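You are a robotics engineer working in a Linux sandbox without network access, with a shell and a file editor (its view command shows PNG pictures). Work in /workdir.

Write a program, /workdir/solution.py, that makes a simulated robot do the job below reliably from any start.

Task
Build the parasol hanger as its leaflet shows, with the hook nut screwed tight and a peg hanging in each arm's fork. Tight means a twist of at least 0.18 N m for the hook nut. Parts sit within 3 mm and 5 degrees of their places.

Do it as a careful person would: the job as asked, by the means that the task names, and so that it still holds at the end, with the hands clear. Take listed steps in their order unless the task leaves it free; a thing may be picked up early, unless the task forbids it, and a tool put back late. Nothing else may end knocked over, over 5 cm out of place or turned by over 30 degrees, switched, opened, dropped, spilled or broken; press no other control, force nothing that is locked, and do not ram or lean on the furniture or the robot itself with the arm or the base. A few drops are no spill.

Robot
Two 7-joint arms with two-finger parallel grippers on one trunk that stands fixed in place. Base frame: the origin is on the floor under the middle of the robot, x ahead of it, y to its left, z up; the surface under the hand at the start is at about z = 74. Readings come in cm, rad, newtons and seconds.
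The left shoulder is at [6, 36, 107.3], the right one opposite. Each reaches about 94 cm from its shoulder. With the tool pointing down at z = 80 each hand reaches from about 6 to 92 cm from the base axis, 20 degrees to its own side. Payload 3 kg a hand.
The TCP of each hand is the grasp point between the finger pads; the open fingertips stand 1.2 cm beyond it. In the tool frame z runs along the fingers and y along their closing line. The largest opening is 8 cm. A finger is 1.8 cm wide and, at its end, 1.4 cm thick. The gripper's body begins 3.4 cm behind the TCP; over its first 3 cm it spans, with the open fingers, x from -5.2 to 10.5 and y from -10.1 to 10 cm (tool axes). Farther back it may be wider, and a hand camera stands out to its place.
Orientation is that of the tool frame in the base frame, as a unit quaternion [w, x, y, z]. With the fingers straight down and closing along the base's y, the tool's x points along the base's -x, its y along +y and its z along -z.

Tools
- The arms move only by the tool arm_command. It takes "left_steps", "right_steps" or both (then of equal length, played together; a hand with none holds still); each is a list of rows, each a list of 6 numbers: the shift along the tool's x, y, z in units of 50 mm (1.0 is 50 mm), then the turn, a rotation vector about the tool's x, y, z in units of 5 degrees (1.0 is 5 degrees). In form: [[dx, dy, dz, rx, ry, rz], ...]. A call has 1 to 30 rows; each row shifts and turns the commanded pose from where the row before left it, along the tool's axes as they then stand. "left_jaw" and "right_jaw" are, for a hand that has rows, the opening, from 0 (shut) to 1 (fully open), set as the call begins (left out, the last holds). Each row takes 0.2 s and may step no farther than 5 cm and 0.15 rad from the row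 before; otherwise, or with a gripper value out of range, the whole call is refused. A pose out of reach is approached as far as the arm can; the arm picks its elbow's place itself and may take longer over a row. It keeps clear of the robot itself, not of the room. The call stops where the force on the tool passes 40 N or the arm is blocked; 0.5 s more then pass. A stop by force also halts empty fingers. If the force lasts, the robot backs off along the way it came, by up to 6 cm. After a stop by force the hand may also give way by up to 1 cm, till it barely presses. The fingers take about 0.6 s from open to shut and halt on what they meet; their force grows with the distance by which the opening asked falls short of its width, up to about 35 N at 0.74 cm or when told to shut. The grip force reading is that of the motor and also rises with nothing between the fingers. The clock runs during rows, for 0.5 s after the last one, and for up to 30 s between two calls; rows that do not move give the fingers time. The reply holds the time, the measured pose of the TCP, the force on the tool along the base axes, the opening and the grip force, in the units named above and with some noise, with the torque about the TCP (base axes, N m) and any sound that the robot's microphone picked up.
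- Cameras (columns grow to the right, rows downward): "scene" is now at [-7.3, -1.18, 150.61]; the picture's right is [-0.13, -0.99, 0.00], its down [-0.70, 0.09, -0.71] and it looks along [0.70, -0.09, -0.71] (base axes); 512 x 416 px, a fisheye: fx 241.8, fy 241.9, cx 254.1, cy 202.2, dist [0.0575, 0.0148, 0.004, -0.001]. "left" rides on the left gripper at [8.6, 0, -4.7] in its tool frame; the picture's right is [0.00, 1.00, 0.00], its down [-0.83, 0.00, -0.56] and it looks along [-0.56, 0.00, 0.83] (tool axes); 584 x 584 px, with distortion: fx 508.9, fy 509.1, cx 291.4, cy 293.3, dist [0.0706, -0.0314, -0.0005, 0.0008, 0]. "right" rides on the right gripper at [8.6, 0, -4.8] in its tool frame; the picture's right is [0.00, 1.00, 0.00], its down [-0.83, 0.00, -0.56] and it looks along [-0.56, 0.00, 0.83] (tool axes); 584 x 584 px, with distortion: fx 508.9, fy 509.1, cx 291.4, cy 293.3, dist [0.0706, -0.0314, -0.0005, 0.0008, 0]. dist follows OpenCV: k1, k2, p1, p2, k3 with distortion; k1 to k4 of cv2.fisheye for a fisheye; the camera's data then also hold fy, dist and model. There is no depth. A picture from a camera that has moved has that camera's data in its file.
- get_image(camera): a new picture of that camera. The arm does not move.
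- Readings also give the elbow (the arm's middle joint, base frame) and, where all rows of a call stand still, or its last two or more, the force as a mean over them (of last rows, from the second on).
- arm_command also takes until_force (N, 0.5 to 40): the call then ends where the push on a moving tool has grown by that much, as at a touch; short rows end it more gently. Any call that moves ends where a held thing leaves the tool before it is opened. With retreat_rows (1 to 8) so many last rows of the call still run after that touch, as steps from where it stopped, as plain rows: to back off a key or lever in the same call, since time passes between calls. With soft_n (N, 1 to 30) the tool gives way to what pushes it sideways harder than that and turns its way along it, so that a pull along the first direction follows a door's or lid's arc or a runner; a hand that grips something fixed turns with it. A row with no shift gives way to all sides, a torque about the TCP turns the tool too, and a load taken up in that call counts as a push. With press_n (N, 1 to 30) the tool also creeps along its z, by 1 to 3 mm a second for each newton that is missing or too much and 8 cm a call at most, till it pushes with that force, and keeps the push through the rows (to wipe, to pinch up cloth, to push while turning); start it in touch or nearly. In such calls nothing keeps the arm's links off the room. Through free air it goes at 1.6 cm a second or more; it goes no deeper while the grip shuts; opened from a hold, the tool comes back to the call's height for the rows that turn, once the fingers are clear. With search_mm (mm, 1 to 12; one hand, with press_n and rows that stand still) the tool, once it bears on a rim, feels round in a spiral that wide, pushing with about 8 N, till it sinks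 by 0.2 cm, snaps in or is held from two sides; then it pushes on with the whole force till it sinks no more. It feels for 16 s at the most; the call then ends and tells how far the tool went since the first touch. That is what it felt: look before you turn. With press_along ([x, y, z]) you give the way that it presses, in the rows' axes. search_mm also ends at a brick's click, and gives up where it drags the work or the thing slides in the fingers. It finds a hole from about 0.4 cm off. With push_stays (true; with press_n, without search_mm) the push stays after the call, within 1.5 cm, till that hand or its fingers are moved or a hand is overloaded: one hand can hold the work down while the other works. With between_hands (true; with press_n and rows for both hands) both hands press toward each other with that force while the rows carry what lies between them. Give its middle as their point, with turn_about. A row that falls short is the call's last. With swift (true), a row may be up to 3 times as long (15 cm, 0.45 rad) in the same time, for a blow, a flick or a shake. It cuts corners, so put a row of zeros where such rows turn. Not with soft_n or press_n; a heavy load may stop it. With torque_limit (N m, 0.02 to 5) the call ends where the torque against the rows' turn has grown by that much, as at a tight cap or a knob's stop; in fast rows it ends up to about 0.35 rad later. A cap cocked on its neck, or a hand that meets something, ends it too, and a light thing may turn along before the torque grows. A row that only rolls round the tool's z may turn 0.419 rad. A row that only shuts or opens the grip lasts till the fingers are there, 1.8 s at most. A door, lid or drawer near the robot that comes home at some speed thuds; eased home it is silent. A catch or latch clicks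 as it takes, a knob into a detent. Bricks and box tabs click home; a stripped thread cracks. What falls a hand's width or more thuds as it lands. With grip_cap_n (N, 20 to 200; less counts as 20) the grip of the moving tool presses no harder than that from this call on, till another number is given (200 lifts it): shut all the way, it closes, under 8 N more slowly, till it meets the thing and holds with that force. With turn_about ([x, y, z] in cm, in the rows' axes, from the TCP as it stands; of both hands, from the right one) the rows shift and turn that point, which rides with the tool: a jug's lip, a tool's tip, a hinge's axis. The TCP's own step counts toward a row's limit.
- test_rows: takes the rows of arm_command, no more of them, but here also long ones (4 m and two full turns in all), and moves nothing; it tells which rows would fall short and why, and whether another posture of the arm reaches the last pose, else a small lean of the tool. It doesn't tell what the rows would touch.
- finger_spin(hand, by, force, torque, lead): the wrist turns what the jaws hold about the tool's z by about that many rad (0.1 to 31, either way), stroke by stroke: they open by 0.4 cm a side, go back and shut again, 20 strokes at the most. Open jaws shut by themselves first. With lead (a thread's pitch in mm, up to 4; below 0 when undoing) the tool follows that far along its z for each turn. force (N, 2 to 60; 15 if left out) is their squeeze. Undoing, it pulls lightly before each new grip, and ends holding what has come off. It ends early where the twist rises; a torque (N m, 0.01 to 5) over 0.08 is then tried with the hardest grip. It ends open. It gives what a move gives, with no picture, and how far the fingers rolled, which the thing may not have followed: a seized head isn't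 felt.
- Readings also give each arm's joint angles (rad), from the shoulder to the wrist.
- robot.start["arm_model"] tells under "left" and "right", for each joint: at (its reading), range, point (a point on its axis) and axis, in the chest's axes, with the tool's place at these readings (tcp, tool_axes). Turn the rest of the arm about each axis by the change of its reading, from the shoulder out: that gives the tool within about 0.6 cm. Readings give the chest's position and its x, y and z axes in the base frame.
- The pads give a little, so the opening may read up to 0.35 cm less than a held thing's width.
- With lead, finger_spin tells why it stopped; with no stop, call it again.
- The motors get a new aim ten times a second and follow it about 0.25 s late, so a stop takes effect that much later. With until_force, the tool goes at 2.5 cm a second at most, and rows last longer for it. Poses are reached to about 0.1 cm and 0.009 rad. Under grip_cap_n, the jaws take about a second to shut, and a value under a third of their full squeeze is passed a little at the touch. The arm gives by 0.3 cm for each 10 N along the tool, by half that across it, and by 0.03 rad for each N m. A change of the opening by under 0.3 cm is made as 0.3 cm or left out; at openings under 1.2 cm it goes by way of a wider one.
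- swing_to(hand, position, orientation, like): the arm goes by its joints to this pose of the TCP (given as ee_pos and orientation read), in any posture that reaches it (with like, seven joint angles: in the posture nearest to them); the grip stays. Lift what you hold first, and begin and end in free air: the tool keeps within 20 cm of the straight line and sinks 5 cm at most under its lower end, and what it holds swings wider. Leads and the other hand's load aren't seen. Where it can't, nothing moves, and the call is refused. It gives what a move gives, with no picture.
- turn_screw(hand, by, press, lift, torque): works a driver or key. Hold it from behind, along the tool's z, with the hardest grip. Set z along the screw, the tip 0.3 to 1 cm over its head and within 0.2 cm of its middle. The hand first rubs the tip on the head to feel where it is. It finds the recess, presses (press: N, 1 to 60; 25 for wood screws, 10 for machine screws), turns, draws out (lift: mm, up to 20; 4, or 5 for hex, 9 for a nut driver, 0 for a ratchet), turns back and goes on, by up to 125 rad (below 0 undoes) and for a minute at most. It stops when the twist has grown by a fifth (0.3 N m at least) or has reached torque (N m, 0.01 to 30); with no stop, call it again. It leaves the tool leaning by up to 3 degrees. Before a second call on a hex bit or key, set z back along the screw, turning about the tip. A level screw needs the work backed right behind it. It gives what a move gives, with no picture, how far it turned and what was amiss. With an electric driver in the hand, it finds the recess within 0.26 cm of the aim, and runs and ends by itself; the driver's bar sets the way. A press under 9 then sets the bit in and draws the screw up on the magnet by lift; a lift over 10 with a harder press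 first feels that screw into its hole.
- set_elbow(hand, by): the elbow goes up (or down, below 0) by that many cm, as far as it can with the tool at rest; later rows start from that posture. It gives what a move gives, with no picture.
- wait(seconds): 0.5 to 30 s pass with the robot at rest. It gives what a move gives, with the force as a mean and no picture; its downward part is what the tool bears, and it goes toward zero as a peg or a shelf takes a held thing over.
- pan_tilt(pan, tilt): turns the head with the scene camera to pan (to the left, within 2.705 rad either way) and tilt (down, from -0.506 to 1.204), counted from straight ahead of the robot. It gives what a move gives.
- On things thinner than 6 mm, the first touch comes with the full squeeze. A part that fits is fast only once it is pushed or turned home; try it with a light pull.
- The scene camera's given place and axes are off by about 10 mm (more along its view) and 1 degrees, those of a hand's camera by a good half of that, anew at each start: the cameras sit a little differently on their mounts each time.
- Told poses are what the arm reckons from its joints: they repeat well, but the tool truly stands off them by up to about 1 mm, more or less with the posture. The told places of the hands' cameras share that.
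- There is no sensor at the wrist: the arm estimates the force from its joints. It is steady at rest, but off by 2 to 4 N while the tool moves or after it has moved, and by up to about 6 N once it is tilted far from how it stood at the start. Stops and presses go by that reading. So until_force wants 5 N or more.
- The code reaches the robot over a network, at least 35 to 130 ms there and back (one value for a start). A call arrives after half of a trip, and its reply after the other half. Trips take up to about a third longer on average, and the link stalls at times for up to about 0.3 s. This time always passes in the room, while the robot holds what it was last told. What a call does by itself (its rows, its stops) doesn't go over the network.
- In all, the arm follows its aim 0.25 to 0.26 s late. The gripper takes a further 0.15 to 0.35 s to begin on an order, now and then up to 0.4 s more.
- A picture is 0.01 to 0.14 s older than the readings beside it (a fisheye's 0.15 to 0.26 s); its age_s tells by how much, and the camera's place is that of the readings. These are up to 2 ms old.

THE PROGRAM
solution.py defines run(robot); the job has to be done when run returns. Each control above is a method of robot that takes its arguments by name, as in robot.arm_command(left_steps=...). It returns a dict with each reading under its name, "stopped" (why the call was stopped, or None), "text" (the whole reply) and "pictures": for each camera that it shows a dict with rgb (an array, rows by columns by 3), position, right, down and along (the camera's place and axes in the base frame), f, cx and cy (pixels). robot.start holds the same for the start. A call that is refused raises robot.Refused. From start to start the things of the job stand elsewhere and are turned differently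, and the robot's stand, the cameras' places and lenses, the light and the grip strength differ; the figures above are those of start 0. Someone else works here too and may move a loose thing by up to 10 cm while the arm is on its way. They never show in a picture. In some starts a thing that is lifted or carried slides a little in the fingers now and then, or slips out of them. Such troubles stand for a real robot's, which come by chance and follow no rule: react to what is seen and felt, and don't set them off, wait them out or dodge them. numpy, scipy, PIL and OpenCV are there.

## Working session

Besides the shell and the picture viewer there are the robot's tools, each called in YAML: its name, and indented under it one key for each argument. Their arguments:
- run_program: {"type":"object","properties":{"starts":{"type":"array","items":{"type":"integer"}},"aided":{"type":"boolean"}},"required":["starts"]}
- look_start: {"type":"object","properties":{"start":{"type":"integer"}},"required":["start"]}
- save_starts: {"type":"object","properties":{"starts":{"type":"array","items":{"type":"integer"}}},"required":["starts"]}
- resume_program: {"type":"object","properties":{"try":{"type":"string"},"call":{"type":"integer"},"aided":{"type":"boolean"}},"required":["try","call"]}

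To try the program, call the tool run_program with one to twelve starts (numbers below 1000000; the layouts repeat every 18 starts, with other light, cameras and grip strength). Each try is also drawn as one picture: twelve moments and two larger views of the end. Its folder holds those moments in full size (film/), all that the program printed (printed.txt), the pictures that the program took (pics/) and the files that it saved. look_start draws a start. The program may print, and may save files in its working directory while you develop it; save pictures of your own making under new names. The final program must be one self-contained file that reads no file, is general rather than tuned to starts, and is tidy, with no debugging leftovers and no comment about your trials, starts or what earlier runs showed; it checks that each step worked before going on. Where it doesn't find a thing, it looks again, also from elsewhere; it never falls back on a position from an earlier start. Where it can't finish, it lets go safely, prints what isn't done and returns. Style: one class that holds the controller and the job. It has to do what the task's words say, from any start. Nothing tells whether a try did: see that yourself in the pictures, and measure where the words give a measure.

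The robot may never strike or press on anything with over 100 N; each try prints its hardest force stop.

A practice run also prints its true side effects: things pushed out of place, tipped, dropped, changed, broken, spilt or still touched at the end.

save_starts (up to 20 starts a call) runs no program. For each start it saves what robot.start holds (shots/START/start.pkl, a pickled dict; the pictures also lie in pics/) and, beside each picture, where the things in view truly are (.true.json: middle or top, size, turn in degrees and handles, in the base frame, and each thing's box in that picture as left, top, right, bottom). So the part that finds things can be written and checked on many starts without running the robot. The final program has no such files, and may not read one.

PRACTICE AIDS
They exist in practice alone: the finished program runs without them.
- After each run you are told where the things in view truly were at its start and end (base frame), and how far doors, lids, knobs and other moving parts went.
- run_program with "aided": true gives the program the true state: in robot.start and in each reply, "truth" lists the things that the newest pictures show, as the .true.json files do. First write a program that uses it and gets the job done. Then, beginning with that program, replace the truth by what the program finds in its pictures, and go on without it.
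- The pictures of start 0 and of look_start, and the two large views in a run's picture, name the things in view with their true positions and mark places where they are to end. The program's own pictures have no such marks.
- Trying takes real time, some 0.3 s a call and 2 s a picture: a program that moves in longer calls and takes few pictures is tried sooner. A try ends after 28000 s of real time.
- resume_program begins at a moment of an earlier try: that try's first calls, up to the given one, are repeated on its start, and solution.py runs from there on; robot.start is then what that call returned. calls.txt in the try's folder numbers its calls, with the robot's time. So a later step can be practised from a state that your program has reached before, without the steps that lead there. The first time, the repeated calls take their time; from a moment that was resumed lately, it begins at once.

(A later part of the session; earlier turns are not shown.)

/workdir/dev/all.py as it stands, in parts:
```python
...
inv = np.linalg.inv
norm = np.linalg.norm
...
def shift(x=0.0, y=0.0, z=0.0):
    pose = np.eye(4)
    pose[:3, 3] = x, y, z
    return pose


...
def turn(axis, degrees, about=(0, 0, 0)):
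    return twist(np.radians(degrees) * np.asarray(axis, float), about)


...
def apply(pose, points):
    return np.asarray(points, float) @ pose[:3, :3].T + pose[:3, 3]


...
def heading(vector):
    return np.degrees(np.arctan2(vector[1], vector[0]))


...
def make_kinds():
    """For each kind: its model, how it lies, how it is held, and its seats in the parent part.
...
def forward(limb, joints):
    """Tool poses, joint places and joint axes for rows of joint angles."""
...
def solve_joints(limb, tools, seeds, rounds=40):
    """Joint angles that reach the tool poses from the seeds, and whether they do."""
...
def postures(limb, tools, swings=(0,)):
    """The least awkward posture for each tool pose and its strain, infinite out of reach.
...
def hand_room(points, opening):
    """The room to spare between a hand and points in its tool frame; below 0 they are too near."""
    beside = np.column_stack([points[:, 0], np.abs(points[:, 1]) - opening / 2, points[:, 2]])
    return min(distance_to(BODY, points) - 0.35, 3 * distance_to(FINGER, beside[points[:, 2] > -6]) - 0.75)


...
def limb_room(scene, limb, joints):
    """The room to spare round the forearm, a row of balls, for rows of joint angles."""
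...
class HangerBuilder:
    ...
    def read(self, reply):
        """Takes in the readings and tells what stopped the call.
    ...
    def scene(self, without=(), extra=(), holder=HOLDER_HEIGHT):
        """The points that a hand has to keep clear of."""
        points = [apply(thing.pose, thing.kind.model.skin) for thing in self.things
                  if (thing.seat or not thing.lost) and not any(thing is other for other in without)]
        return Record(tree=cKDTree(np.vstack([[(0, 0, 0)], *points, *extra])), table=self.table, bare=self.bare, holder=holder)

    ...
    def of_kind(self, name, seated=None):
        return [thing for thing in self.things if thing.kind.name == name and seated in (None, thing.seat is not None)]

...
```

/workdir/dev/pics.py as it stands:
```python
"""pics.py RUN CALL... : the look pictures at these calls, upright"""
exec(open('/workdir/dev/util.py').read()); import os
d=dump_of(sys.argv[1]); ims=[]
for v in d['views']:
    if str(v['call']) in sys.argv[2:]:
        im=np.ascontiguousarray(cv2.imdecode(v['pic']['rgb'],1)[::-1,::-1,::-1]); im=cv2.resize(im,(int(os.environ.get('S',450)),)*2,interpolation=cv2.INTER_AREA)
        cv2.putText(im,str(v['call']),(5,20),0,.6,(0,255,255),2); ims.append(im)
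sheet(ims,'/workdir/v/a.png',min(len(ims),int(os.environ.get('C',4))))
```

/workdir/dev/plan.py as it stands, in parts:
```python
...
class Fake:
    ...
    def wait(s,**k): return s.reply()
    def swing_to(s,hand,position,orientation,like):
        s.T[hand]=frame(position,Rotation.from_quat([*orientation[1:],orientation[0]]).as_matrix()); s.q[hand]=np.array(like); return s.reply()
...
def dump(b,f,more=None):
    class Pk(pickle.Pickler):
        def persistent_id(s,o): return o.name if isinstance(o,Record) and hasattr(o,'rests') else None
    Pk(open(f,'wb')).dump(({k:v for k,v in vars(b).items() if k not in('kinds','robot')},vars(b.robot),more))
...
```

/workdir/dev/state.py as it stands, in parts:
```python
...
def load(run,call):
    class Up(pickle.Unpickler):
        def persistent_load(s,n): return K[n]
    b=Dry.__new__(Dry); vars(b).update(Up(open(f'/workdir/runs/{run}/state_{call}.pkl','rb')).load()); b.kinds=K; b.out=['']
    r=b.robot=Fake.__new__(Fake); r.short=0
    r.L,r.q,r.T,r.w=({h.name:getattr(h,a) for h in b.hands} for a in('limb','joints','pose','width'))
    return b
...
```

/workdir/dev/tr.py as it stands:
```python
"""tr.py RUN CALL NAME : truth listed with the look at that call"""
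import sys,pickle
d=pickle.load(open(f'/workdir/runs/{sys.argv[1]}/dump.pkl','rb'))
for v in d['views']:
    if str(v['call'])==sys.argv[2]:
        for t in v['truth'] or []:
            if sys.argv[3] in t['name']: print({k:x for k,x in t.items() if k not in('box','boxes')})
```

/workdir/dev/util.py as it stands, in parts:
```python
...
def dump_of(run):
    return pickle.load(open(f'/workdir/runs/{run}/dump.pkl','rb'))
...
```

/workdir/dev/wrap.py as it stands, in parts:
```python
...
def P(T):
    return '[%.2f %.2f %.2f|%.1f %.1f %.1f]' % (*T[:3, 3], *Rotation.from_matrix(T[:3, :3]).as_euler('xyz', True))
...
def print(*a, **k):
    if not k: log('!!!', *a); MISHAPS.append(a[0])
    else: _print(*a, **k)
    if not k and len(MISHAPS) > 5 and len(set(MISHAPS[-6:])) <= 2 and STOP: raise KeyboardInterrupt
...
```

View /workdir/v/a.png

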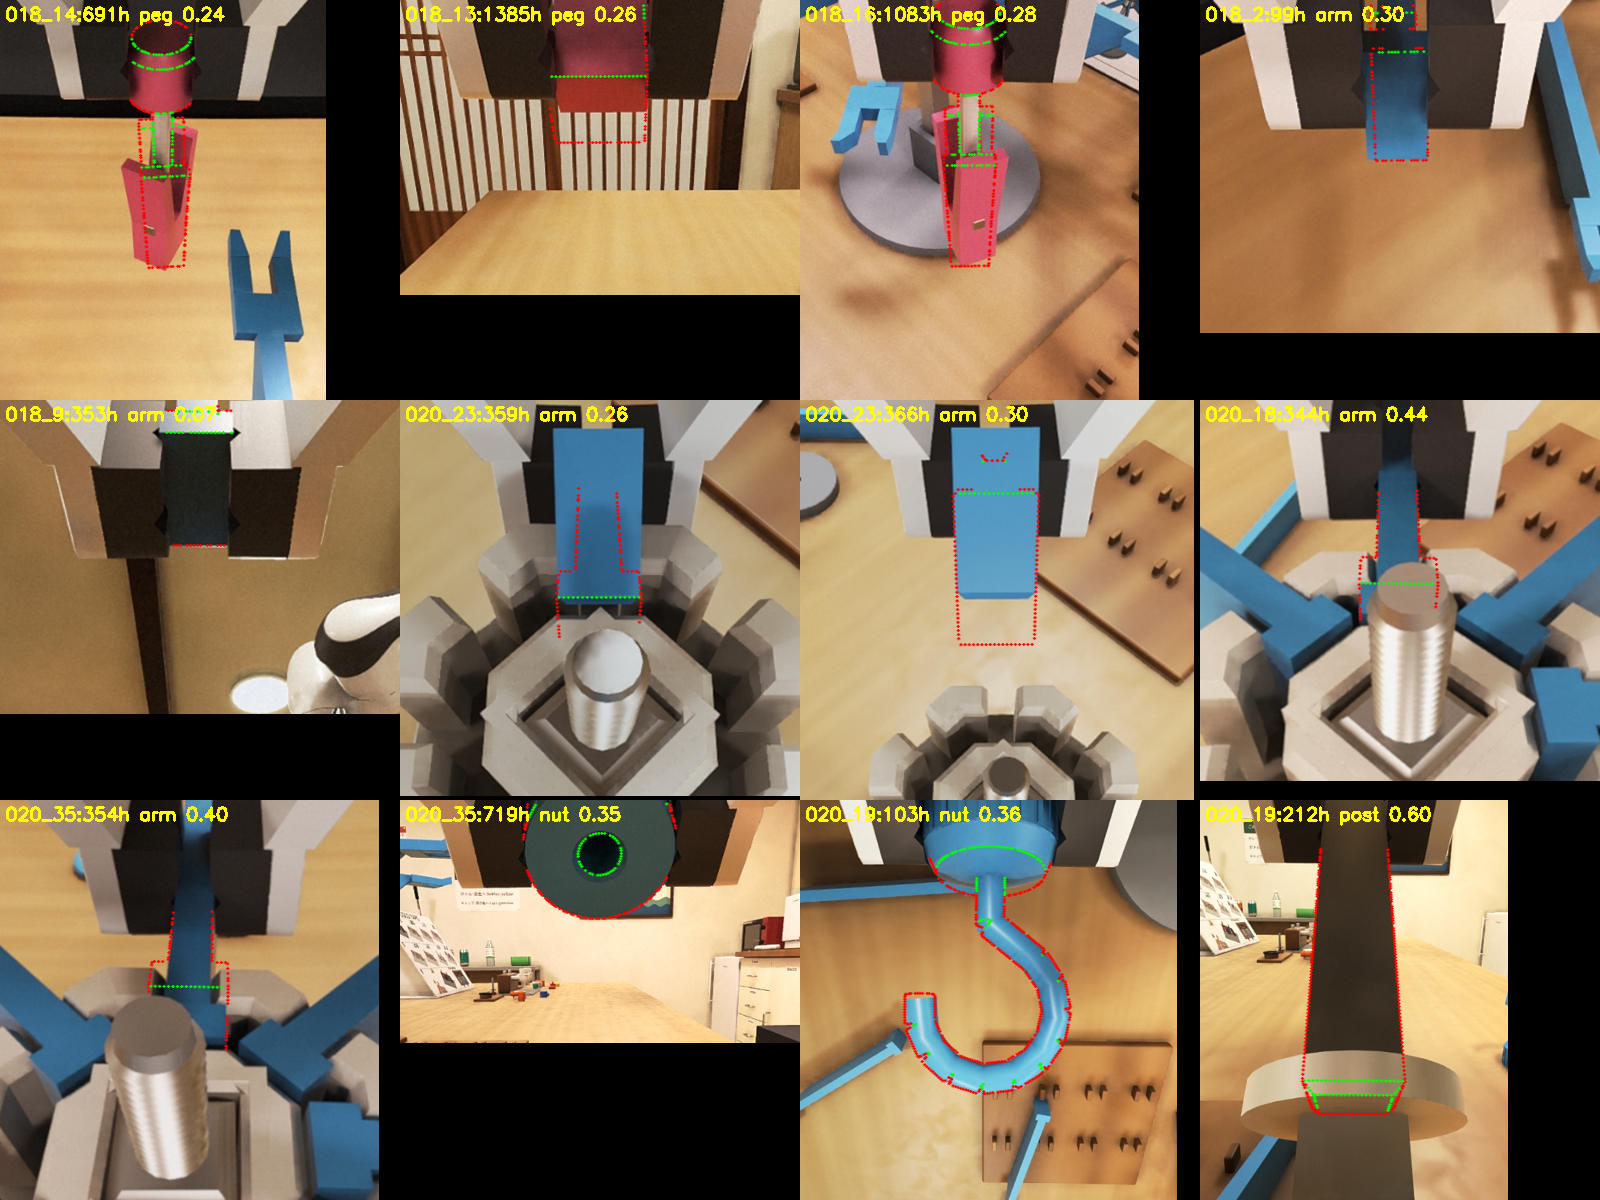

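```bash
cd /workdir; export OMP_NUM_THREADS=1; cat > dev/relerr.py <<'E'
"""relerr.py RUN... : arm against hub at the line-up and after the descent: measured minus true, radial and tangential"""
exec(open('/workdir/dev/util.py').read()); K=make_kinds(); R=[]
for run in sys.argv[1:]:
    d=dump_of(run); F=d['fits']; out=[]
    for a,h in zip(F,F[1:]):
        if a['held'] and a['kind']=='arm' and h['kind']=='hub' and h['spread'][0]==0.5 and a['support']>.5:
            tr=d['views'][a['views'][0]]['truth']; e=[]
            for f in (a,h):
                m=K[f['kind']].model; C=apply(f['pose'],m.corners); c=apply(f['pose'],m.middle)
                t=min(tr,key=lambda t:norm(t['centre']-c)+9*(f['kind'] not in t['name'])); e.append((c-t['centre'])@a['pose'][:3,:3])
            R.append(np.r_[e[0],e[1]]); out.append('%d%s:%.2f,%.2f'%(a['call'],d['views'][a['views'][0]]['hand'][0],*(e[0]-e[1])[:2]))
    print(run[:3],run[9:],*out)
R=np.array(R); print('arm,hub mean',R.mean(0).round(2),'sd',R.std(0).round(2),'rel',(R[:,:3]-R[:,3:]).mean(0).round(2),(R[:,:3]-R[:,3:]).std(0).round(2))
E
python3 dev/relerr.py 020_start{18,19,23,35} $(ls runs | grep ^018); python3 dev/tr.py 020_start23 352 hub;python3 dev/tr.py 020_start23 356 hub; for c in 352 356; do python3 dev/tr.py 020_start23 $c arm | grep -E "'centre': \[[^]]*, 9[1-9]\.[0-9]+\]"; done; head -c 600 runs/020_start23/calls.txt; grep -E "^ *(350|353|354)\b" runs/020_start23/calls.txt | cut -c1-500
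```

```text
020 18 239r:-0.13,0.07 262r:-0.05,0.06 287l:-0.10,-0.00 312r:0.02,0.01 337r:0.03,0.03 365l:-0.08,0.01 405l:-0.03,0.02 431l:-0.02,-0.02
020 19 337l:-0.04,0.04 360l:-0.01,0.10 383r:0.03,0.00 408l:-0.04,-0.00 433r:2.71,6.02 458r:-0.01,0.02 484r:0.02,0.03 510l:-0.02,-0.04
020 23 258r:-0.01,0.13 281r:-0.02,0.06 352r:-0.01,0.16 424l:-0.09,0.08 447r:0.01,0.05 470r:0.01,0.14 496r:-0.08,0.01 538l:0.01,0.03
020 35 200l:-0.06,0.07 223r:0.03,0.08 246r:-0.03,0.05 271r:0.01,0.10 297l:-0.02,0.09 322l:0.01,0.06 347r:0.02,0.08 669l:-0.06,0.03
018 0 229r:0.03,-0.02 265r:-0.03,-0.03 288l:-0.11,0.04 326l:0.04,0.03 352l:-0.10,0.03 376r:2.66,6.11 449r:-0.03,-0.06 474r:-0.03,-0.06
018 1 352l:-0.02,-0.04 374l:-0.06,0.05 398l:0.02,0.07 422r:0.04,0.00 436r:0.13,0.00 497r:8.68,8.79 511r:8.82,9.04 516r:8.56,8.78 542l:-0.05,0.03 566r:0.01,0.00 591l:-0.09,0.02 616l:-0.04,0.04
018 11 165l:-0.04,0.02 189r:-0.05,-0.06 213l:-0.07,-0.03 265l:0.03,-0.04 290l:-0.10,-0.03 342r:-0.09,-0.07 366l:0.01,-0.04 419l:0.02,-0.01
018 13 418r:-0.10,-0.03 423r:-0.07,0.02 446l:-0.03,-0.01 470r:0.03,-0.01 495r:-0.01,-0.06 520r:-0.11,0.03 544l:-0.07,0.04 568r:-0.05,-0.06 593r:-0.10,-0.04
018 14 215r:-0.04,-0.01 240l:-0.00,-0.03 291r:-0.05,-0.02 315l:-0.03,0.03 338l:-0.04,0.04 430l:0.02,0.07 455r:-0.03,-0.00 494l:-0.14,0.03
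018 16 316l:-0.08,-0.07 352r:0.05,-0.07 375r:0.06,-0.06 443l:-0.04,0.01 468r:0.07,-0.07 494r:-0.06,-0.02 518l:-0.02,-0.01 558r:2.17,5.88
018 2 206l:-0.02,-0.06 230l:-0.09,-0.10 255r:-0.06,-0.14 278r:-0.01,-0.08 303r:-0.07,-0.04 354l:-0.07,-0.01 420r:-0.09,-0.13
018 9 216l:-0.14,0.00 252r:8.45,-8.48 277l:-0.05,0.02 303l:0.00,-0.01 326l:0.04,0.05
arm,hub mean [ 0.38  0.38  0.39 -0.02  0.    0.06] sd [1.75 2.07 0.94 0.1  0.11 0.06] rel [0.41 0.38 0.33] [1.76 2.04 0.92]
{'name': 'parasol hub', 'centre': [61.2, -4.2, 90.2], 'size': [5.9, 5.9, 2.4], 'yaw': -180.0, 'tilt': 3, 'foot_top_z': [88.9, 91.6]}
{'name': 'parasol hub', 'centre': [61.2, -4.2, 90.2], 'size': [5.9, 5.9, 2.4], 'yaw': -179.0, 'tilt': 1, 'foot_top_z': [88.9, 91.5]}
{'name': 'parasol arm', 'centre': [54.6, 1.7, 93.7], 'size': [14.2, 1.6, 2.2], 'yaw': 138.0, 'tilt': 1, 'foot_top_z': [92.5, 94.8]}
{'name': 'parasol arm', 'centre': [55.3, 1.7, 92.2], 'size': [14.2, 1.6, 2.2], 'yaw': 135.0, 'tilt': 3, 'foot_top_z': [90.7, 93.7]}
1 1.9 s wait
2 2.8 s arm_command
3 3.6 s arm_command
4 5.7 s swing_to
5 7.7 s swing_to
6 8.8 s wait
7 9.0 s get_image
8 14.2 s swing_to
9 15.3 s wait
10 15.4 s get_image
11 17.3 s swing_to
12 18.4 s wait
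13 18.6 s get_image
14 21.7 s swing_to
15 22.8 s wait
16 22.9 s get_image
17 25.8 s swing_to
18 26.9 s wait
19 27.0 s get_image
20 29.8 s swing_to
21 32.4 s swing_to
22 33.5 s wait
23 33.7 s get_image
24 38.9 s swing_to
25 40.0 s wait
26 40.1 s get_image
27 42.9 s swing_to
28 44.1 s wait
29 44.2 s get_image
30 48.2 s swing_to
31 49.3 s wait
32 49.4 s get_image
33 52.2 s swing_to
34 53.3 s wait350 925.3 s arm_command
353 932.4 s arm_command
354 934.5 s arm_command
```

```bash
cd /workdir; export OMP_NUM_THREADS=1; cat > dev/blocks.py <<'E'
"""blocks.py RUN... : the arm's foot in the hub's frame when it has come down (as held before | as seen), radial, tangential, up"""
exec(open('/workdir/dev/util.py').read()); K=make_kinds()
for run in sys.argv[1:]:
    d=dump_of(run); F=d['fits']; out=[]; last=None
    for a,h in zip(F,F[1:]):
        if a['held'] and a['kind']=='arm' and h['kind']=='hub':
            if h['spread'][0]==0.5: last=h['pose']; continue
            if last is None: continue
            def rel(T,H):
                L=inv(H)@T; L=turn(Z,-45*round(heading(L[:3,0])/45))@L; return L[:3,3]-(1.5,0,.32),Rotation.from_matrix(L[:3,:3]).as_euler('xyz',True)
            p,_=rel(a['before'],last); q,r=rel(a['pose'],h['pose']); last=None
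            out.append((q[2]>1.5,'%d: %.2f %.2f | %.2f %.2f %.2f p%.0f'%(a['call'],*p[:2],*q,r[1])))
    print(run[:3],run[9:],'BLOCKED',[s for b,s in out if b],'ok',[s.split('|')[0].split(':')[1] for b,s in out if not b])
E
python3 dev/blocks.py 020_start{18,19,23,35} $(ls runs | grep ^018) | tr -d "'"
```

```text
020 18 BLOCKED [341: 0.01 -0.06 | -0.28 -0.08 2.09 p2] ok [ 0.00 0.01 ,  -0.03 0.06 ,  0.03 0.02 ,  0.05 0.01 ,  0.06 0.01 ,  0.01 0.02 ,  -0.05 -0.01 ]
020 19 BLOCKED [] ok [ 0.05 0.00 ,  -0.04 -0.02 ,  -0.03 0.00 ,  -0.03 0.02 ,  0.06 0.06 ,  -0.00 0.00 ,  -0.03 0.03 ,  -0.03 -0.02 ]
020 23 BLOCKED [285: 0.02 -0.05 | -0.33 -0.00 2.10 p5, 299: 0.02 0.06 | -0.81 0.18 3.05 p25, 356: 0.03 -0.01 | -0.35 0.03 2.08 p5, 370: 0.00 -0.00 | -0.72 0.05 3.74 p36] ok [ -0.01 0.03 ,  -0.00 0.04 ,  0.08 -0.07 ,  0.03 -0.04 ,  -0.04 -0.05 ,  -0.03 0.02 ]
020 35 BLOCKED [275: 0.05 -0.04 | 0.12 -0.08 1.83 p-2, 351: -0.03 0.01 | -0.19 -0.20 2.00 p-1] ok [ 0.01 -0.05 ,  -0.02 -0.00 ,  0.02 -0.02 ,  0.03 -0.04 ,  0.04 0.00 ,  0.02 -0.02 ]
018 0 BLOCKED [] ok [ 0.02 -0.03 ,  0.03 0.02 ,  -0.01 -0.02 ,  0.03 -0.06 ,  0.01 0.01 ,  0.03 -0.03 ,  0.01 -0.02 ,  0.02 0.02 ]
018 1 BLOCKED [426: 0.01 0.02 | -0.20 0.11 2.05 p-1, 501: -0.03 -0.03 | -0.32 0.16 2.08 p-0] ok [ 0.04 0.06 ,  0.04 0.02 ,  -0.01 0.00 ,  0.05 0.06 ,  0.04 -0.01 ,  0.05 -0.05 ,  -0.00 0.04 ,  0.01 -0.02 ]
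018 11 BLOCKED [] ok [ -0.03 -0.05 ,  -0.03 0.01 ,  -0.03 -0.01 ,  -0.01 0.01 ,  -0.01 -0.00 ,  -0.04 0.06 ,  -0.02 -0.04 ,  -0.03 -0.01 ]
018 13 BLOCKED [] ok [ -0.02 0.02 ,  -0.03 0.02 ,  -0.03 0.06 ,  0.03 -0.03 ,  0.04 0.03 ,  0.06 0.05 ,  0.07 -0.05 ,  0.02 0.04 ]
018 14 BLOCKED [] ok [ -0.01 -0.07 ,  -0.01 -0.04 ,  0.02 0.04 ,  0.05 0.01 ,  0.02 0.03 ,  0.03 0.03 ,  0.07 0.02 ,  -0.00 -0.02 ]
018 16 BLOCKED [] ok [ -0.02 -0.01 ,  0.02 0.06 ,  0.03 0.00 ,  -0.02 0.01 ,  0.06 0.02 ,  0.03 0.03 ,  -0.01 0.07 ,  -0.02 0.03 ]
018 2 BLOCKED [] ok [ -0.01 0.02 ,  0.03 0.01 ,  0.03 -0.03 ,  -0.04 0.00 ,  0.01 0.01 ,  -0.01 -0.03 ,  -0.05 0.03 ]
018 9 BLOCKED [] ok [ -0.02 0.02 ,  -0.05 0.04 ,  0.04 0.01 ,  -0.08 -0.04 ,  0.05 0.00 ]
```

```bash
cd /workdir; dev/lg 020_start19 146 156 150 | tail -12; grep STOCK runs/020_start19/log.txt | grep -o -E "post\[[^]]*\]"; for c in 7 10 13 16 155; do python3 dev/tr.py 020_start19 $c post; done | cut -c1-130; dev/lg 020_start19 190 218 170 | grep -v -E "^ #.*(swing|jaw)" | cut -c1-200 | tail -32
```

```text
 #149 431.9 l 3 [55.04, 48.94, 83.37] F [0.5, -0.2, -1.4] Tz -0.09 w 7.72 
> confirm hub[55.13 48.82 74.09|-0.1 -0.1 -44.7] 
 = measure hub[55.13 48.82 74.09|-0.1 -0.1 -44.7] -> fit[55.10 48.82 74.10|0.1 -0.2 -45.2] sup 0.75 n1242
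> add post
 = direct_plan (14) -> plan(post[73.14 24.73 74.05|0.0 0.0 -11.8] left [0.00 0.00 15.15|180.0 0.0 -90.0] cost 0.9 None) 0.5s
> grasp left post[73.14 24.73 74.05|0.0 0.0 -11.8] grip[0.00 0.00 15.15|180.0 0.0 -90.0] [0.00 0.00 7.00|0.0 0.0 0.0]
 #152 439.4 l 1 {'left_jaw': 0.4} [55.09, 48.95, 83.42] F [0.7, -0.7, -1.3] Tz -0.08 w 3.17 
 #153 442.1 swing l [73.15, 24.74, 96.13] F [0.0, 0.2, -0.5] Tz 0.09 w 3.17 dq 0.02
 = measure post[73.14 24.73 74.05|0.0 0.0 -11.8] -> fit[73.31 25.11 73.83|0.6 -0.6 -8.5] sup 0.07 n423
!!! Mishap: the post is not where it was
CHECKPOINT 155
> survey
post[73.14 24.73 74.05|0.0 0.0 -11.8]
post[70.03 9.36 76.26|89.2 -3.0 168.3]
post[86.46 54.09 74.78|86.1 3.7 -90.6]
{'name': 'parasol post', 'centre': [73.3, 24.8, 83.1], 'size': [3.2, 3.2, 18.2], 'yaw': 79.0, 'tilt': 0, 'foot_top_z': [74.0, 92.2
{'name': 'parasol post', 'centre': [73.3, 24.8, 83.1], 'size': [3.2, 3.2, 18.2], 'yaw': 79.0, 'tilt': 0, 'foot_top_z': [74.0, 92.2
{'name': 'parasol post', 'centre': [73.3, 24.8, 83.1], 'size': [3.2, 3.2, 18.2], 'yaw': 79.0, 'tilt': 0, 'foot_top_z': [74.0, 92.2
{'name': 'parasol post', 'centre': [73.3, 24.8, 83.1], 'size': [3.2, 3.2, 18.2], 'yaw': 79.0, 'tilt': 0, 'foot_top_z': [74.0, 92.2
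{'name': 'parasol post', 'centre': [71.5, 15.4, 76.1], 'size': [3.2, 3.2, 18.2], 'yaw': 79.0, 'tilt': 81, 'foot_top_z': [73.1, 79.
 = direct_plan (0) -> None 0.0s
 = passing_plan (9) -> plan(post[70.03 9.36 76.26|89.2 -3.0 168.3] left [0.00 0.36 7.01|180.0 77.2 90.0] cost 2.8 ('[0.00 0.00 15.15|180.0 0.0 90.0]', '[52.00 -5.93 82.34
> grasp left post[70.03 9.36 76.26|89.2 -3.0 168.3] grip[0.00 0.36 7.01|180.0 77.2 90.0] [0.00 0.00 7.00|0.0 0.0 0.0]
 = measure post[70.03 9.36 76.26|89.2 -3.0 168.3] -> fit[69.96 8.59 76.72|92.8 -3.1 168.6] sup 0.43 n520
!!! Mishap: the post needs another grip than was planned
CHECKPOINT 195
> clear_way
> add post
 = direct_plan (0) -> None 0.0s
 = passing_plan (16) -> plan(post[70.01 8.85 76.31|92.8 -3.1 168.6] left [0.00 0.63 7.03|-180.0 -87.1 -90.0] cost 10.1 ('[0.00 0.00 15.15|180.0 0.0 -90.0]', '[52.00 -5.60
> grasp left post[70.01 8.85 76.31|92.8 -3.1 168.6] grip[0.00 0.63 7.03|-180.0 -87.1 -90.0] [0.00 0.00 7.00|0.0 0.0 0.0]
 = measure post[70.01 8.85 76.31|92.8 -3.1 168.6] -> fit[70.56 10.54 76.52|95.6 -0.5 169.6] sup 0.84 n471
!!! Mishap: the post needs another grip than was planned
CHECKPOINT 200
> clear_way
> add post
 = direct_plan (0) -> None 0.0s
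 = passing_plan (78) -> plan(post[70.49 10.71 76.98|95.6 -0.5 169.6] left [0.00 0.36 6.96|180.0 83.6 90.0] cost 6.6 ('[0.00 0.00 15.15|180.0 0.0 90.0]', '[52.00 -5.64 82.
> grasp left post[70.49 10.71 76.98|95.6 -0.5 169.6] grip[0.00 0.36 6.96|180.0 83.6 90.0] [0.00 0.00 7.00|0.0 0.0 0.0]
 = measure post[70.49 10.71 76.98|95.6 -0.5 169.6] -> fit[70.44 10.79 76.73|95.7 -0.6 168.9] sup 0.52 n507
 #206 614.2 l 1 [71.79, 17.43, 80.87] F [0.3, -0.8, -0.6] Tz -0.11 w 3.0 
 #207 616.8 l 9 {'uf': 8} [71.75, 17.44, 76.69] F [0.8, -0.6, 0.2] Tz -0.01 w 3.0 
 #209 619.9 l 5 [71.79, 17.47, 83.65] F [0.4, -0.4, -1.0] Tz 0.09 w 1.32 
> hand_over left (4)
 = passing_plan (1) -> plan(post[70.41 10.64 83.97|95.6 -0.9 168.6] left [0.00 0.36 6.96|180.0 83.6 90.0] cost 0.0 ('[0.00 0.00 15.15|180.0 0.0 90.0]', '[52.00 -5.64 82.6
 = measure_load post[52.04 -5.65 82.59|41.6 0.1 0.2] -> fit[52.02 -6.18 82.89|45.3 0.5 0.3] sup 0.60 n292
> grasp right post[52.02 -6.18 82.89|45.3 0.5 0.3] grip[0.00 0.00 15.15|180.0 0.0 90.0] [0.06 -4.98 4.92|0.0 0.0 0.0]
 = measure post[51.94 -6.01 82.83|45.4 0.4 0.3] -> fit[51.77 -4.74 82.25|47.3 0.5 0.7] sup 0.27 n348
!!! Mishap: the post is not where it was
CHECKPOINT 216
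> put_aside left
> set_down left (54)
```

```bash
cd /workdir; dev/lg 020_start18 545 555 170 | tail -14; dev/lg 020_start18 805 815 170 | tail -14; grep STOCK runs/020_start18/log.txt | grep -o -E "STOCK|peg\[[^]]*\]\*?" | grep -v '\*' | tail -14 | xargs
```

```text
 #545 1366.0 swing r [30.89, 5.73, 88.77] F [-0.6, -1.2, -0.7] Tz 0.03 w 3.32 dq 0.10
 = measure peg[30.91 5.72 74.05|0.2 0.0 91.2] -> fit[30.94 5.73 73.88|-0.4 0.8 90.1] sup 0.76 n225
 #548 1369.9 r 1 [30.94, 5.68, 85.98] F [0.5, 0.4, -0.8] Tz 0.13 w 3.32 
 #549 1372.5 r 9 {'uf': 8} [30.87, 5.8, 81.76] F [-0.3, -0.1, -0.8] Tz 0.01 w 3.32 
 #550 1373.8 r 1 {'right_jaw': 0.0} [30.86, 5.8, 81.76] F [-0.2, -0.1, -0.9] Tz 0.01 w 1.36 
 #551 1375.5 r 5 [30.83, 5.7, 88.75] F [0.1, -0.1, -0.5] Tz -0.21 w 1.36 
> insert right (16)
 #552 1379.4 swing r [45.85, -4.11, 100.26] F [-0.3, 0.1, 0.2] Tz -0.19 w 1.36 dq 0.04
 = measure_load peg[45.90 -4.10 92.56|0.0 0.3 180.0] -> fit[46.12 -4.24 92.56|0.7 0.7 -180.0] sup 0.67 n333
 = measure arm[64.65 -4.03 89.48|-0.0 0.3 -179.8] -> fit[64.65 -3.85 89.50|-0.9 0.4 176.8] sup 0.88 n193
 #555 1385.9 swing r [46.51, -3.63, 100.67] F [-0.3, 1.5, -1.2] Tz -0.15 w 0.0 stopped (right hand): the held thing left the tool; the commanded pose is now the measured 
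!!! Mishap: the peg slipped out of the right hand
CHECKPOINT 555
 #805 1882.1 swing l [44.32, -4.26, 90.31] F [-0.8, -1.6, -3.0] Tz -0.06 w 3.19 dq 0.04
 #806 1883.2 l 2 [46.06, -4.31, 86.73] F [-2.2, -1.1, -1.9] Tz -0.05 w 3.19 
 #807 1885.7 l 9 {'uf': 10} [47.84, -4.44, 83.09] F [-1.8, -2.2, -3.0] Tz 0.03 w 3.19 
 = measure peg[46.65 -3.77 74.83|9.5 86.6 -12.2] -> fit[46.63 -3.61 74.79|-1.7 85.0 -23.8] sup 0.59 n339
 #810 1889.4 l 1 [47.73, -4.24, 80.33] F [-0.5, -2.2, -1.2] Tz 0.03 w 3.19 
 #811 1891.9 l 9 {'uf': 8} [47.75, -4.29, 76.06] F [-0.3, -2.3, -1.0] Tz 0.07 w 3.19 
 #812 1893.4 l 1 {'left_jaw': 0.0} [47.75, -4.27, 76.09] F [-0.9, -2.3, 0.2] Tz 0.07 w 1.12 
 #813 1895.1 l 5 [47.73, -4.23, 82.98] F [-1.9, -2.6, -2.3] Tz -0.13 w 1.12 
> hand_over left (2)
 = passing_plan (1) -> plan(peg[46.63 -3.59 81.63|58.9 80.7 36.9] left [-1.25 -0.00 1.37|0.0 -69.3 180.0] cost 0.0 ('[0.00 0.00 7.70|180.0 0.0 -0.0]', '[36.00 0.42 86.24|
 #814 1900.0 l 5 [47.68, -4.23, 101.88] F [-1.1, -3.3, -2.3] Tz -0.14 w 1.12 
 #815 1905.9 swing l [35.92, -0.2, 88.38] F [-2.0, -1.2, 0.0] Tz 0.11 w 0.0 stopped (left hand): the held thing left the tool; the commanded pose is now the measured one 
!!! Mishap: the peg slipped out of the left hand
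CHECKPOINT 815
peg[73.53 -25.35 74.79|-0.1 -0.2 59.4] peg[75.56 -21.69 74.77|-0.2 -0.1 61.1] peg[71.39 -29.03 74.80|1.0 0.4 61.7] STOCK peg[75.59 -21.69 74.98|-0.3 -0.6 66.3] peg[81.37 -20.14 74.87|0.2 -0.2 61.5] peg[79.42 -23.79 74.95|-0.3 -0.6 65.2] peg[71.40 -29.14 74.77|0.4 0.7 60.5] peg[75.24 -31.23 74.79|0.5 0.5 53.7] peg[77.16 -27.47 74.86|1.3 0.4 55.8] peg[73.47 -25.43 75.08|0.2 0.5 67.6] peg[46.65 -3.77 74.83|9.5 86.6 -12.2] STOCK peg[35.99 -0.41 74.87|9.6 87.2 -88.4]
```

```bash
cd /workdir; dev/lg 020_start19 124 146 170 | cut -c1-190; python3 - <<'E'
import pickle
d=pickle.load(open('runs/020_start19/dump.pkl','rb'))
for v in d['views']:
    if 50<v['call']<160: print(v['call'],[(t['centre'],t['tilt']) for t in v['truth'] if 'post' in t['name']],end='; ')
E
python3 - <<'E'
import pickle
d=pickle.load(open('/workdir/runs/020_start19/dump.pkl','rb'))
print({t['name'] for v in d['views'][:14] for t in v['truth']})
E
```

```text
 #124 338.1 r 3 [39.01, -26.74, 87.77] F [3.1, 0.9, 0.5] Tz -0.09 w 2.41 
> confirm nut[38.91 -26.71 74.05|0.1 -0.2 0.3] 
 = measure nut[38.91 -26.71 74.05|0.1 -0.2 0.3] -> fit[38.71 -26.78 74.35|-0.0 0.2 -0.2] sup 0.53 n302
> restage (10)
 = direct_plan (10) -> plan(hub[81.61 16.86 74.10|0.8 -0.6 14.6] left [-0.00 0.01 2.33|-180.0 -12.6 -75.0] cost 10.7 None) 1.7s
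 #127 361.5 swing r [27.97, -49.97, 116.04] F [1.4, 0.6, 2.7] Tz 0.01 w 2.41 dq 0.00
> grasp left hub[81.61 16.86 74.10|0.8 -0.6 14.6] grip[-0.00 0.01 2.33|-180.0 -12.6 -75.0] [0.00 0.00 7.00|0.0 0.0 0.0]
 #128 363.0 l 1 {'left_jaw': np.float64(0.9638124983222133)} [27.99, 50.02, 115.98] F [0.4, -0.5, -0.7] Tz 0.03 w 7.69 
 #129 367.4 swing l [81.42, 16.75, 91.39] F [0.1, 1.1, -1.7] Tz -0.23 w 7.69 dq 0.05
 #130 368.5 l 2 [81.53, 16.79, 87.44] F [-0.2, 0.8, -0.2] Tz -0.06 w 7.69 
 #131 370.9 l 8 {'uf': 10} [81.5, 16.84, 83.33] F [0.2, 0.2, -1.0] Tz 0.04 w 7.69 
 = measure hub[81.61 16.86 74.10|0.8 -0.6 14.6] -> fit[81.62 16.76 74.04|0.1 -0.0 14.3] sup 0.76 n1252
 #134 377.3 l 1 [81.45, 16.67, 80.47] F [-0.1, 1.3, -1.4] Tz -0.18 w 7.69 
 #135 379.9 l 9 {'uf': 8} [81.45, 16.73, 76.34] F [0.3, 1.1, 0.0] Tz -0.09 w 7.69 
 #136 381.7 l 1 {'left_jaw': 0.0} [81.44, 16.74, 76.31] F [0.1, 1.1, 0.1] Tz -0.1 w 5.84 
 #137 383.7 l 5 [81.45, 16.72, 83.36] F [0.3, -0.2, -1.6] Tz -0.06 w 5.81 
> set_down left (54)
 #138 387.6 l 4 [81.42, 16.77, 96.28] F [0.3, -0.4, -1.9] Tz -0.05 w 5.81 
 #139 390.5 swing l [55.07, 48.82, 87.41] F [1.1, -0.8, -1.2] Tz -0.02 w 5.81 dq 0.02
 #140 393.0 l 9 {'uf': 10} [55.14, 48.81, 83.38] F [1.3, -0.7, 0.0] Tz 0.18 w 5.81 
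 = measure_load hub[55.12 48.79 81.06|-0.2 -0.0 -44.9] -> fit[54.82 48.87 81.09|-2.1 7.0 -44.1] sup 0.75 n1297
 #143 411.5 swing l [55.08, 48.94, 83.31] F [0.6, -0.3, -1.0] Tz 0.05 w 5.81 dq 0.01
 = measure_load hub[55.08 48.84 81.01|-0.1 0.2 -44.8] -> fit[55.04 48.82 80.95|-0.1 0.0 -44.7] sup 0.76 n1292
 = line_up left -> seat[55.10 48.80 74.05|0.0 0.0 -45.0] 12.3s
 #146 426.1 l 11 {'uf': 8} [55.12, 48.94, 77.77] F [0.3, -0.4, -1.1] Tz 0.02 w 5.81 
56 [([73.3, 24.8, 83.1], 0)]; 63 [([73.3, 24.8, 83.1], 0)]; 69 [([73.3, 24.8, 83.1], 0)]; 75 [([73.3, 24.8, 83.1], 0)]; 82 [([73.3, 24.8, 83.1], 0)]; 88 [([73.3, 24.8, 83.1], 0)]; 94 [([73.3, 24.8, 83.1], 0)]; 103 [([71.5, 15.4, 76.1], 81)]; 107 [([71.5, 15.4, 76.1], 81)]; 120 [([71.5, 15.4, 76.1], 81)]; 126 [([71.5, 15.4, 76.1], 81)]; 133 [([71.5, 15.4, 76.1], 81)]; 142 [([71.5, 15.4, 76.1], 81)]; 145 [([71.5, 15.4, 76.1], 81)]; 151 [([71.5, 15.4, 76.1], 81)]; 155 [([71.5, 15.4, 76.1], 81)]; {'parasol hub', 'parasol arm', 'locking disc', 'parasol post', 'hanging peg'}
```

```bash
cd /workdir; dev/lg 020_start19 88 104 230; python3 dev/pics.py 020_start19 88 94 103; grep -m1 STOCK runs/020_start19/log.txt | sed -E 's/peg\[[^]]*\] ?//g'
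```

```text
> confirm disc[30.87 2.76 74.09|-0.1 0.1 -0.2] 
 = measure disc[30.87 2.76 74.09|-0.1 0.1 -0.2] -> fit[30.87 2.70 73.99|0.3 1.0 -0.5] sup 0.73 n332
> restage (2)
 = direct_plan (2) -> None 0.2s
 = passing_plan (2) -> plan(nut[88.48 42.71 75.76|-98.9 -6.4 -101.6] left [0.05 -0.45 0.78|0.0 -57.1 -84.0] cost 5.4 ('[0.00 0.00 6.65|180.0 0.0 180.0]', '[52.00 10.47 87.28|-61.4 -5.3 177.1]')) 1.0s
> grasp left nut[88.48 42.71 75.76|-98.9 -6.4 -101.6] grip[0.05 -0.45 0.78|0.0 -57.1 -84.0] [0.00 0.00 7.00|0.0 0.0 0.0]
 #89 232.5 l 1 {'left_jaw': np.float64(0.575)} [30.74, 2.82, 82.26] F [0.2, -0.5, -1.1] Tz 0.12 w 4.59 
 #90 241.8 swing l [89.3, 42.62, 102.05] F [-2.2, 0.0, -1.1] Tz -0.15 w 4.59 dq 0.01
 #91 244.0 l 7 [89.3, 42.48, 87.05] F [-0.2, 0.2, -0.2] Tz -0.04 w 4.59 
 #92 246.3 l 8 {'uf': 10} [89.27, 42.51, 83.08] F [-1.0, -0.2, 1.4] Tz -0.08 w 4.59 
 = measure nut[88.48 42.71 75.76|-98.9 -6.4 -101.6] -> fit[88.45 42.66 75.72|-99.3 -11.1 -100.9] sup 0.66 n395
 #95 251.6 l 1 [89.26, 42.54, 80.27] F [0.4, 0.0, -0.3] Tz -0.25 w 4.59 
 #96 254.2 l 9 {'uf': 8} [89.23, 42.52, 76.15] F [-0.6, -0.6, -0.5] Tz -0.03 w 4.59 
 #97 255.6 l 1 {'left_jaw': 0.0} [89.22, 42.54, 76.13] F [-0.5, -0.5, -0.6] Tz -0.04 w 2.87 
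 #98 257.4 l 5 [89.26, 42.57, 83.12] F [-0.2, 0.6, -2.3] Tz -0.07 w 2.87 
> hand_over left (54)
 = passing_plan (1) -> plan(nut[88.43 42.72 82.80|-99.6 -11.1 -101.0] left [0.05 -0.45 0.78|0.0 -57.1 -84.0] cost 0.0 ('[0.00 0.00 6.65|180.0 0.0 180.0]', '[52.00 10.47 87.28|-61.4 -5.3 177.1]')) 1.0s
 #99 273.2 swing l [52.0, 26.63, 97.09] F [-0.3, 1.3, -2.5] Tz -0.09 w 2.87 dq 0.04
 #100 275.3 l 6 [52.03, 13.44, 90.01] F [-1.3, -0.1, -0.4] Tz 0.12 w 2.87 
 #101 277.9 l 9 {'uf': 10} [51.99, 9.95, 88.0] F [0.5, 0.9, -1.4] Tz -0.08 w 2.87 
 = measure_load nut[52.02 10.45 87.23|-61.4 -5.4 176.8] -> fit[51.96 10.14 86.98|-57.2 -5.6 176.1] sup 0.36 n522
> grasp right nut[51.96 10.14 86.98|-57.2 -5.6 176.1] grip[0.00 0.00 6.65|180.0 0.0 180.0] [-0.03 -5.90 3.77|0.0 0.0 0.0]
 #104 289.0 r 1 {'right_jaw': 0.3075} [28.01, -50.01, 116.03] F [1.4, 1.0, 2.0] Tz -0.13 w 2.51 
   STOCK table 74.05 leaflet[87.17 11.03 74.05|0.0 0.0 -0.0] foot[65.83 10.88 74.08|0.2 0.1 -0.1] arm[62.14 -15.34 74.74|0.3 0.1 93.8] arm[56.05 -9.85 74.78|-1.0 0.3 -102.1] arm[56.95 35.38 74.86|0.3 5.2 -5.4] arm[45.56 -4.48 74.01|0.8 -0.2 -145.5] arm[38.86 10.73 74.05|1.6 0.2 22.8] arm[50.96 6.41 74.01|-0.5 -0.2 -175.1] arm[59.60 42.20 74.01|0.5 -0.2 55.8] arm[45.79 26.76 74.87|-10.4 4.9 165.9] nut[88.48 42.71 75.76|-98.9 -6.4 -101.6] disc[79.39 7.26 74.08|-0.4 -0.5 0.5] hub[81.61 16.86 74.10|0.8 -0.6 14.6] post[73.14 24.73 74.05|0.0 0.0 -11.8]
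```

View /workdir/v/a.png

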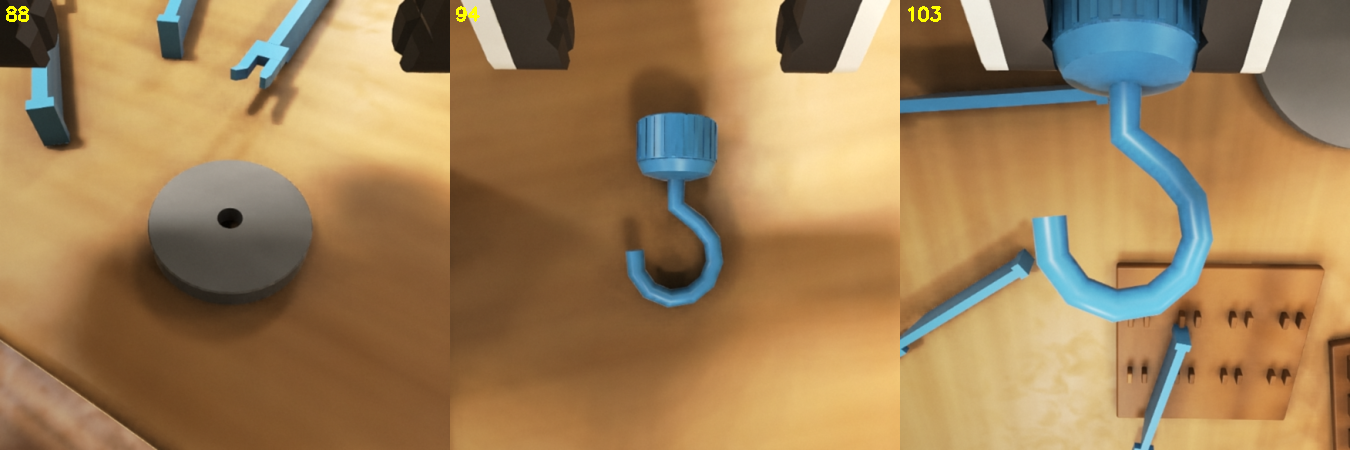

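```bash
cd /workdir; export OMP_NUM_THREADS=1; ls runs/020_start19/state_* | head -30 | xargs -n1 basename | xargs | cut -c1-200; ls runs/020_start19/film; cat > /tmp/a.py <<'E'
exec(open('dev/state.py').read())
b=load('020_start19',50); d=dump_of('020_start19'); V={v['call']:v for v in d['views']}; h=b.hands[0]
A=V[94]['tool']; B=V[103]['tool']; B=B@shift(z=-19)
print(A[:3,3],B[:3,3])
(q0,),_=postures(h.limb,[A]); (q1,),_=postures(h.limb,[V[103]['tool']]); (q1,),ok=solve_joints(h.limb,B[None],[q1],20); print(q0,q1,ok)
post=b.of_kind('post')[0]; sc=b.scene([t for t in b.things if t is not post])
for s in np.linspace(0,1,21):
    q=q0+(q1-q0)*s; T,P,_=forward(h.limb,q); T=T[0]
    near=apply(inv(T),sc.tree.data[1:])
    print('%.2f'%s,T[:3,3].round(0),T[:3,2].round(1),T[:3,0].round(1),'hand %.1f'%hand_room(near,2.9),'limb %.1f'%limb_room(sc,h.limb,q[None])[0],'wrist',P[0,5].round(0))
E
python3 /tmp/a.py
```

```text
state_0.pkl state_1002.pkl state_1020.pkl state_1038.pkl state_1056.pkl state_1074.pkl state_1092.pkl state_1110.pkl state_1128.pkl state_1146.pkl state_1164.pkl state_1182.pkl state_1200.pkl state_12
00_0s.png
01_56s.png
02_136s.png
03_232s.png
04_411s.png
05_673s.png
06_1043s.png
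07_1354s.png
08_1668s.png
09_1948s.png
10_2404s.png
11_2929s.png
0.8346588611602783
[89.193 42.445 83.058] [52.076 26.59  97.077]
[-0.404  1.147  0.484  1.123 -0.449  0.576 -3.297] [-0.094  0.082 -0.043  2.396  1.147  1.269  0.696] [ True]
0.00 [89. 42. 83.] [ 0.4 -0.1 -0.9] [ 0.9 -0.2  0.4] hand 10.0 limb 14.0 wrist [73. 45. 98.]
0.05 [88. 41. 83.] [ 0.3 -0.1 -0.9] [0.9 0.  0.3] hand 9.6 limb 14.6 wrist [72. 44. 99.]
0.10 [86. 40. 83.] [ 0.3 -0.1 -0.9] [0.9 0.2 0.2] hand 10.0 limb 15.3 wrist [ 72.  43. 100.]
0.15 [84. 39. 83.] [ 0.2 -0.2 -1. ] [0.9 0.5 0.1] hand 10.8 limb 16.0 wrist [ 71.  42. 101.]
0.20 [83. 38. 84.] [ 0.2 -0.2 -1. ] [0.8 0.6 0. ] hand 9.1 limb 16.6 wrist [ 70.  41. 102.]
0.25 [81. 37. 84.] [ 0.1 -0.2 -1. ] [ 0.6  0.8 -0.1] hand 7.9 limb 17.2 wrist [ 69.  41. 103.]
0.30 [79. 36. 84.] [ 0.1 -0.3 -1. ] [ 0.4  0.9 -0.2] hand 6.9 limb 17.8 wrist [ 68.  41. 104.]
0.35 [76. 36. 85.] [ 0.  -0.3 -1. ] [ 0.2  0.9 -0.3] hand 6.1 limb 18.5 wrist [ 67.  40. 105.]
0.40 [74. 35. 85.] [-0.  -0.3 -0.9] [-0.1  0.9 -0.3] hand 5.6 limb 19.1 wrist [ 66.  40. 106.]
0.45 [72. 34. 86.] [-0.1 -0.4 -0.9] [-0.3  0.9 -0.3] hand 5.3 limb 19.7 wrist [ 65.  40. 106.]
0.50 [70. 34. 87.] [-0.1 -0.4 -0.9] [-0.5  0.8 -0.3] hand 5.4 limb 20.3 wrist [ 63.  40. 107.]
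0.55 [68. 33. 87.] [-0.1 -0.4 -0.9] [-0.7  0.6 -0.2] hand 5.7 limb 20.9 wrist [ 62.  40. 108.]
0.60 [66. 33. 88.] [-0.1 -0.5 -0.9] [-0.9  0.4 -0.1] hand 6.4 limb 21.5 wrist [ 61.  40. 109.]
0.65 [64. 32. 89.] [-0.1 -0.5 -0.8] [-1.   0.2 -0. ] hand 7.4 limb 22.0 wrist [ 59.  40. 109.]
0.70 [62. 31. 90.] [-0.1 -0.6 -0.8] [-1.   0.   0.1] hand 8.6 limb 22.5 wrist [ 57.  40. 110.]
0.75 [60. 30. 91.] [-0.1 -0.6 -0.8] [-0.9 -0.2  0.3] hand 9.6 limb 23.0 wrist [ 56.  40. 111.]
0.80 [58. 30. 92.] [-0.1 -0.7 -0.7] [-0.8 -0.3  0.5] hand 9.6 limb 23.4 wrist [ 54.  41. 111.]
0.85 [57. 29. 93.] [-0.1 -0.7 -0.7] [-0.7 -0.4  0.6] hand 9.8 limb 23.8 wrist [ 52.  41. 112.]
0.90 [55. 28. 94.] [-0.1 -0.8 -0.6] [-0.5 -0.5  0.7] hand 10.2 limb 24.1 wrist [ 50.  41. 112.]
0.95 [53. 27. 96.] [-0.  -0.8 -0.5] [-0.2 -0.5  0.8] hand 11.2 limb 24.3 wrist [ 49.  41. 113.]
1.00 [52. 27. 97.] [-0.  -0.9 -0.5] [-0.  -0.5  0.9] hand 12.6 limb 24.5 wrist [ 47.  42. 113.]
```

```bash
cd /workdir; python3 dev/pics.py 020_start19 13 155 195 200; cat dev/pics.py; grep -E "^(89|90|98|99|100) " runs/020_start19/calls.txt
```

```text
"""pics.py RUN CALL... : the look pictures at these calls, upright"""
exec(open('/workdir/dev/util.py').read()); import os
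d=dump_of(sys.argv[1]); ims=[]
for v in d['views']:
    if str(v['call']) in sys.argv[2:]:
        im=np.ascontiguousarray(cv2.imdecode(v['pic']['rgb'],1)[::-1,::-1,::-1]); im=cv2.resize(im,(int(os.environ.get('S',450)),)*2,interpolation=cv2.INTER_AREA)
        cv2.putText(im,str(v['call']),(5,20),0,.6,(0,255,255),2); ims.append(im)
sheet(ims,'/workdir/v/a.png',min(len(ims),int(os.environ.get('C',4))))
89 232.5 s arm_command
90 241.8 s swing_to
98 257.4 s arm_command
99 273.2 s swing_to
100 275.3 s arm_command
```

View /workdir/v/a.png

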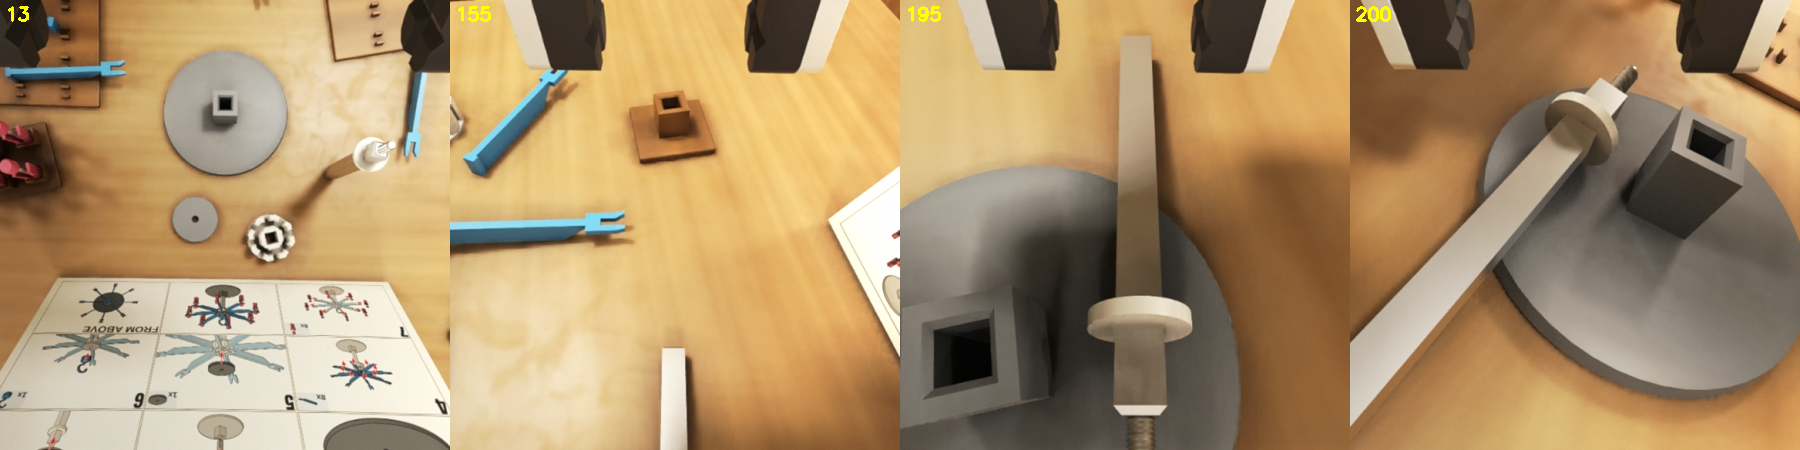

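```bash
cd /workdir; python3 - <<'E'
exec(open('dev/util.py').read())
d=dump_of('020_start19'); V={v['call']:v for v in d['views']}; B=V[103]['tool']@shift(z=-19)
*xyz,w=Rotation.from_matrix(B[:3,:3]).as_quat()
open('/tmp/exp.py','w').write(f'''
POS,ORI={B[:3,3].tolist()},{[float(x) for x in (w,*xyz)]}
Q1=[-0.094,0.082,-0.043,2.396,1.147,1.269,0.696]
def show(r): print(r['t'],r['left_ee_pos'],r['left_joint angles'],r['stopped'],r['text'].split(chr(10))[-1][:200])
def post(robot): print([(t['centre'],t['tilt']) for t in robot.get_image(camera='scene')['truth'] if 'post' in t['name']])
def run(robot):
    show(robot.wait(seconds=0.5)); post(robot)
    show(robot.swing_to(hand='left',position=POS,orientation=ORI,like=Q1)); robot.wait(seconds=2); post(robot)
''')
E
cp /tmp/exp.py solution.py
```

```text
(no output)
```

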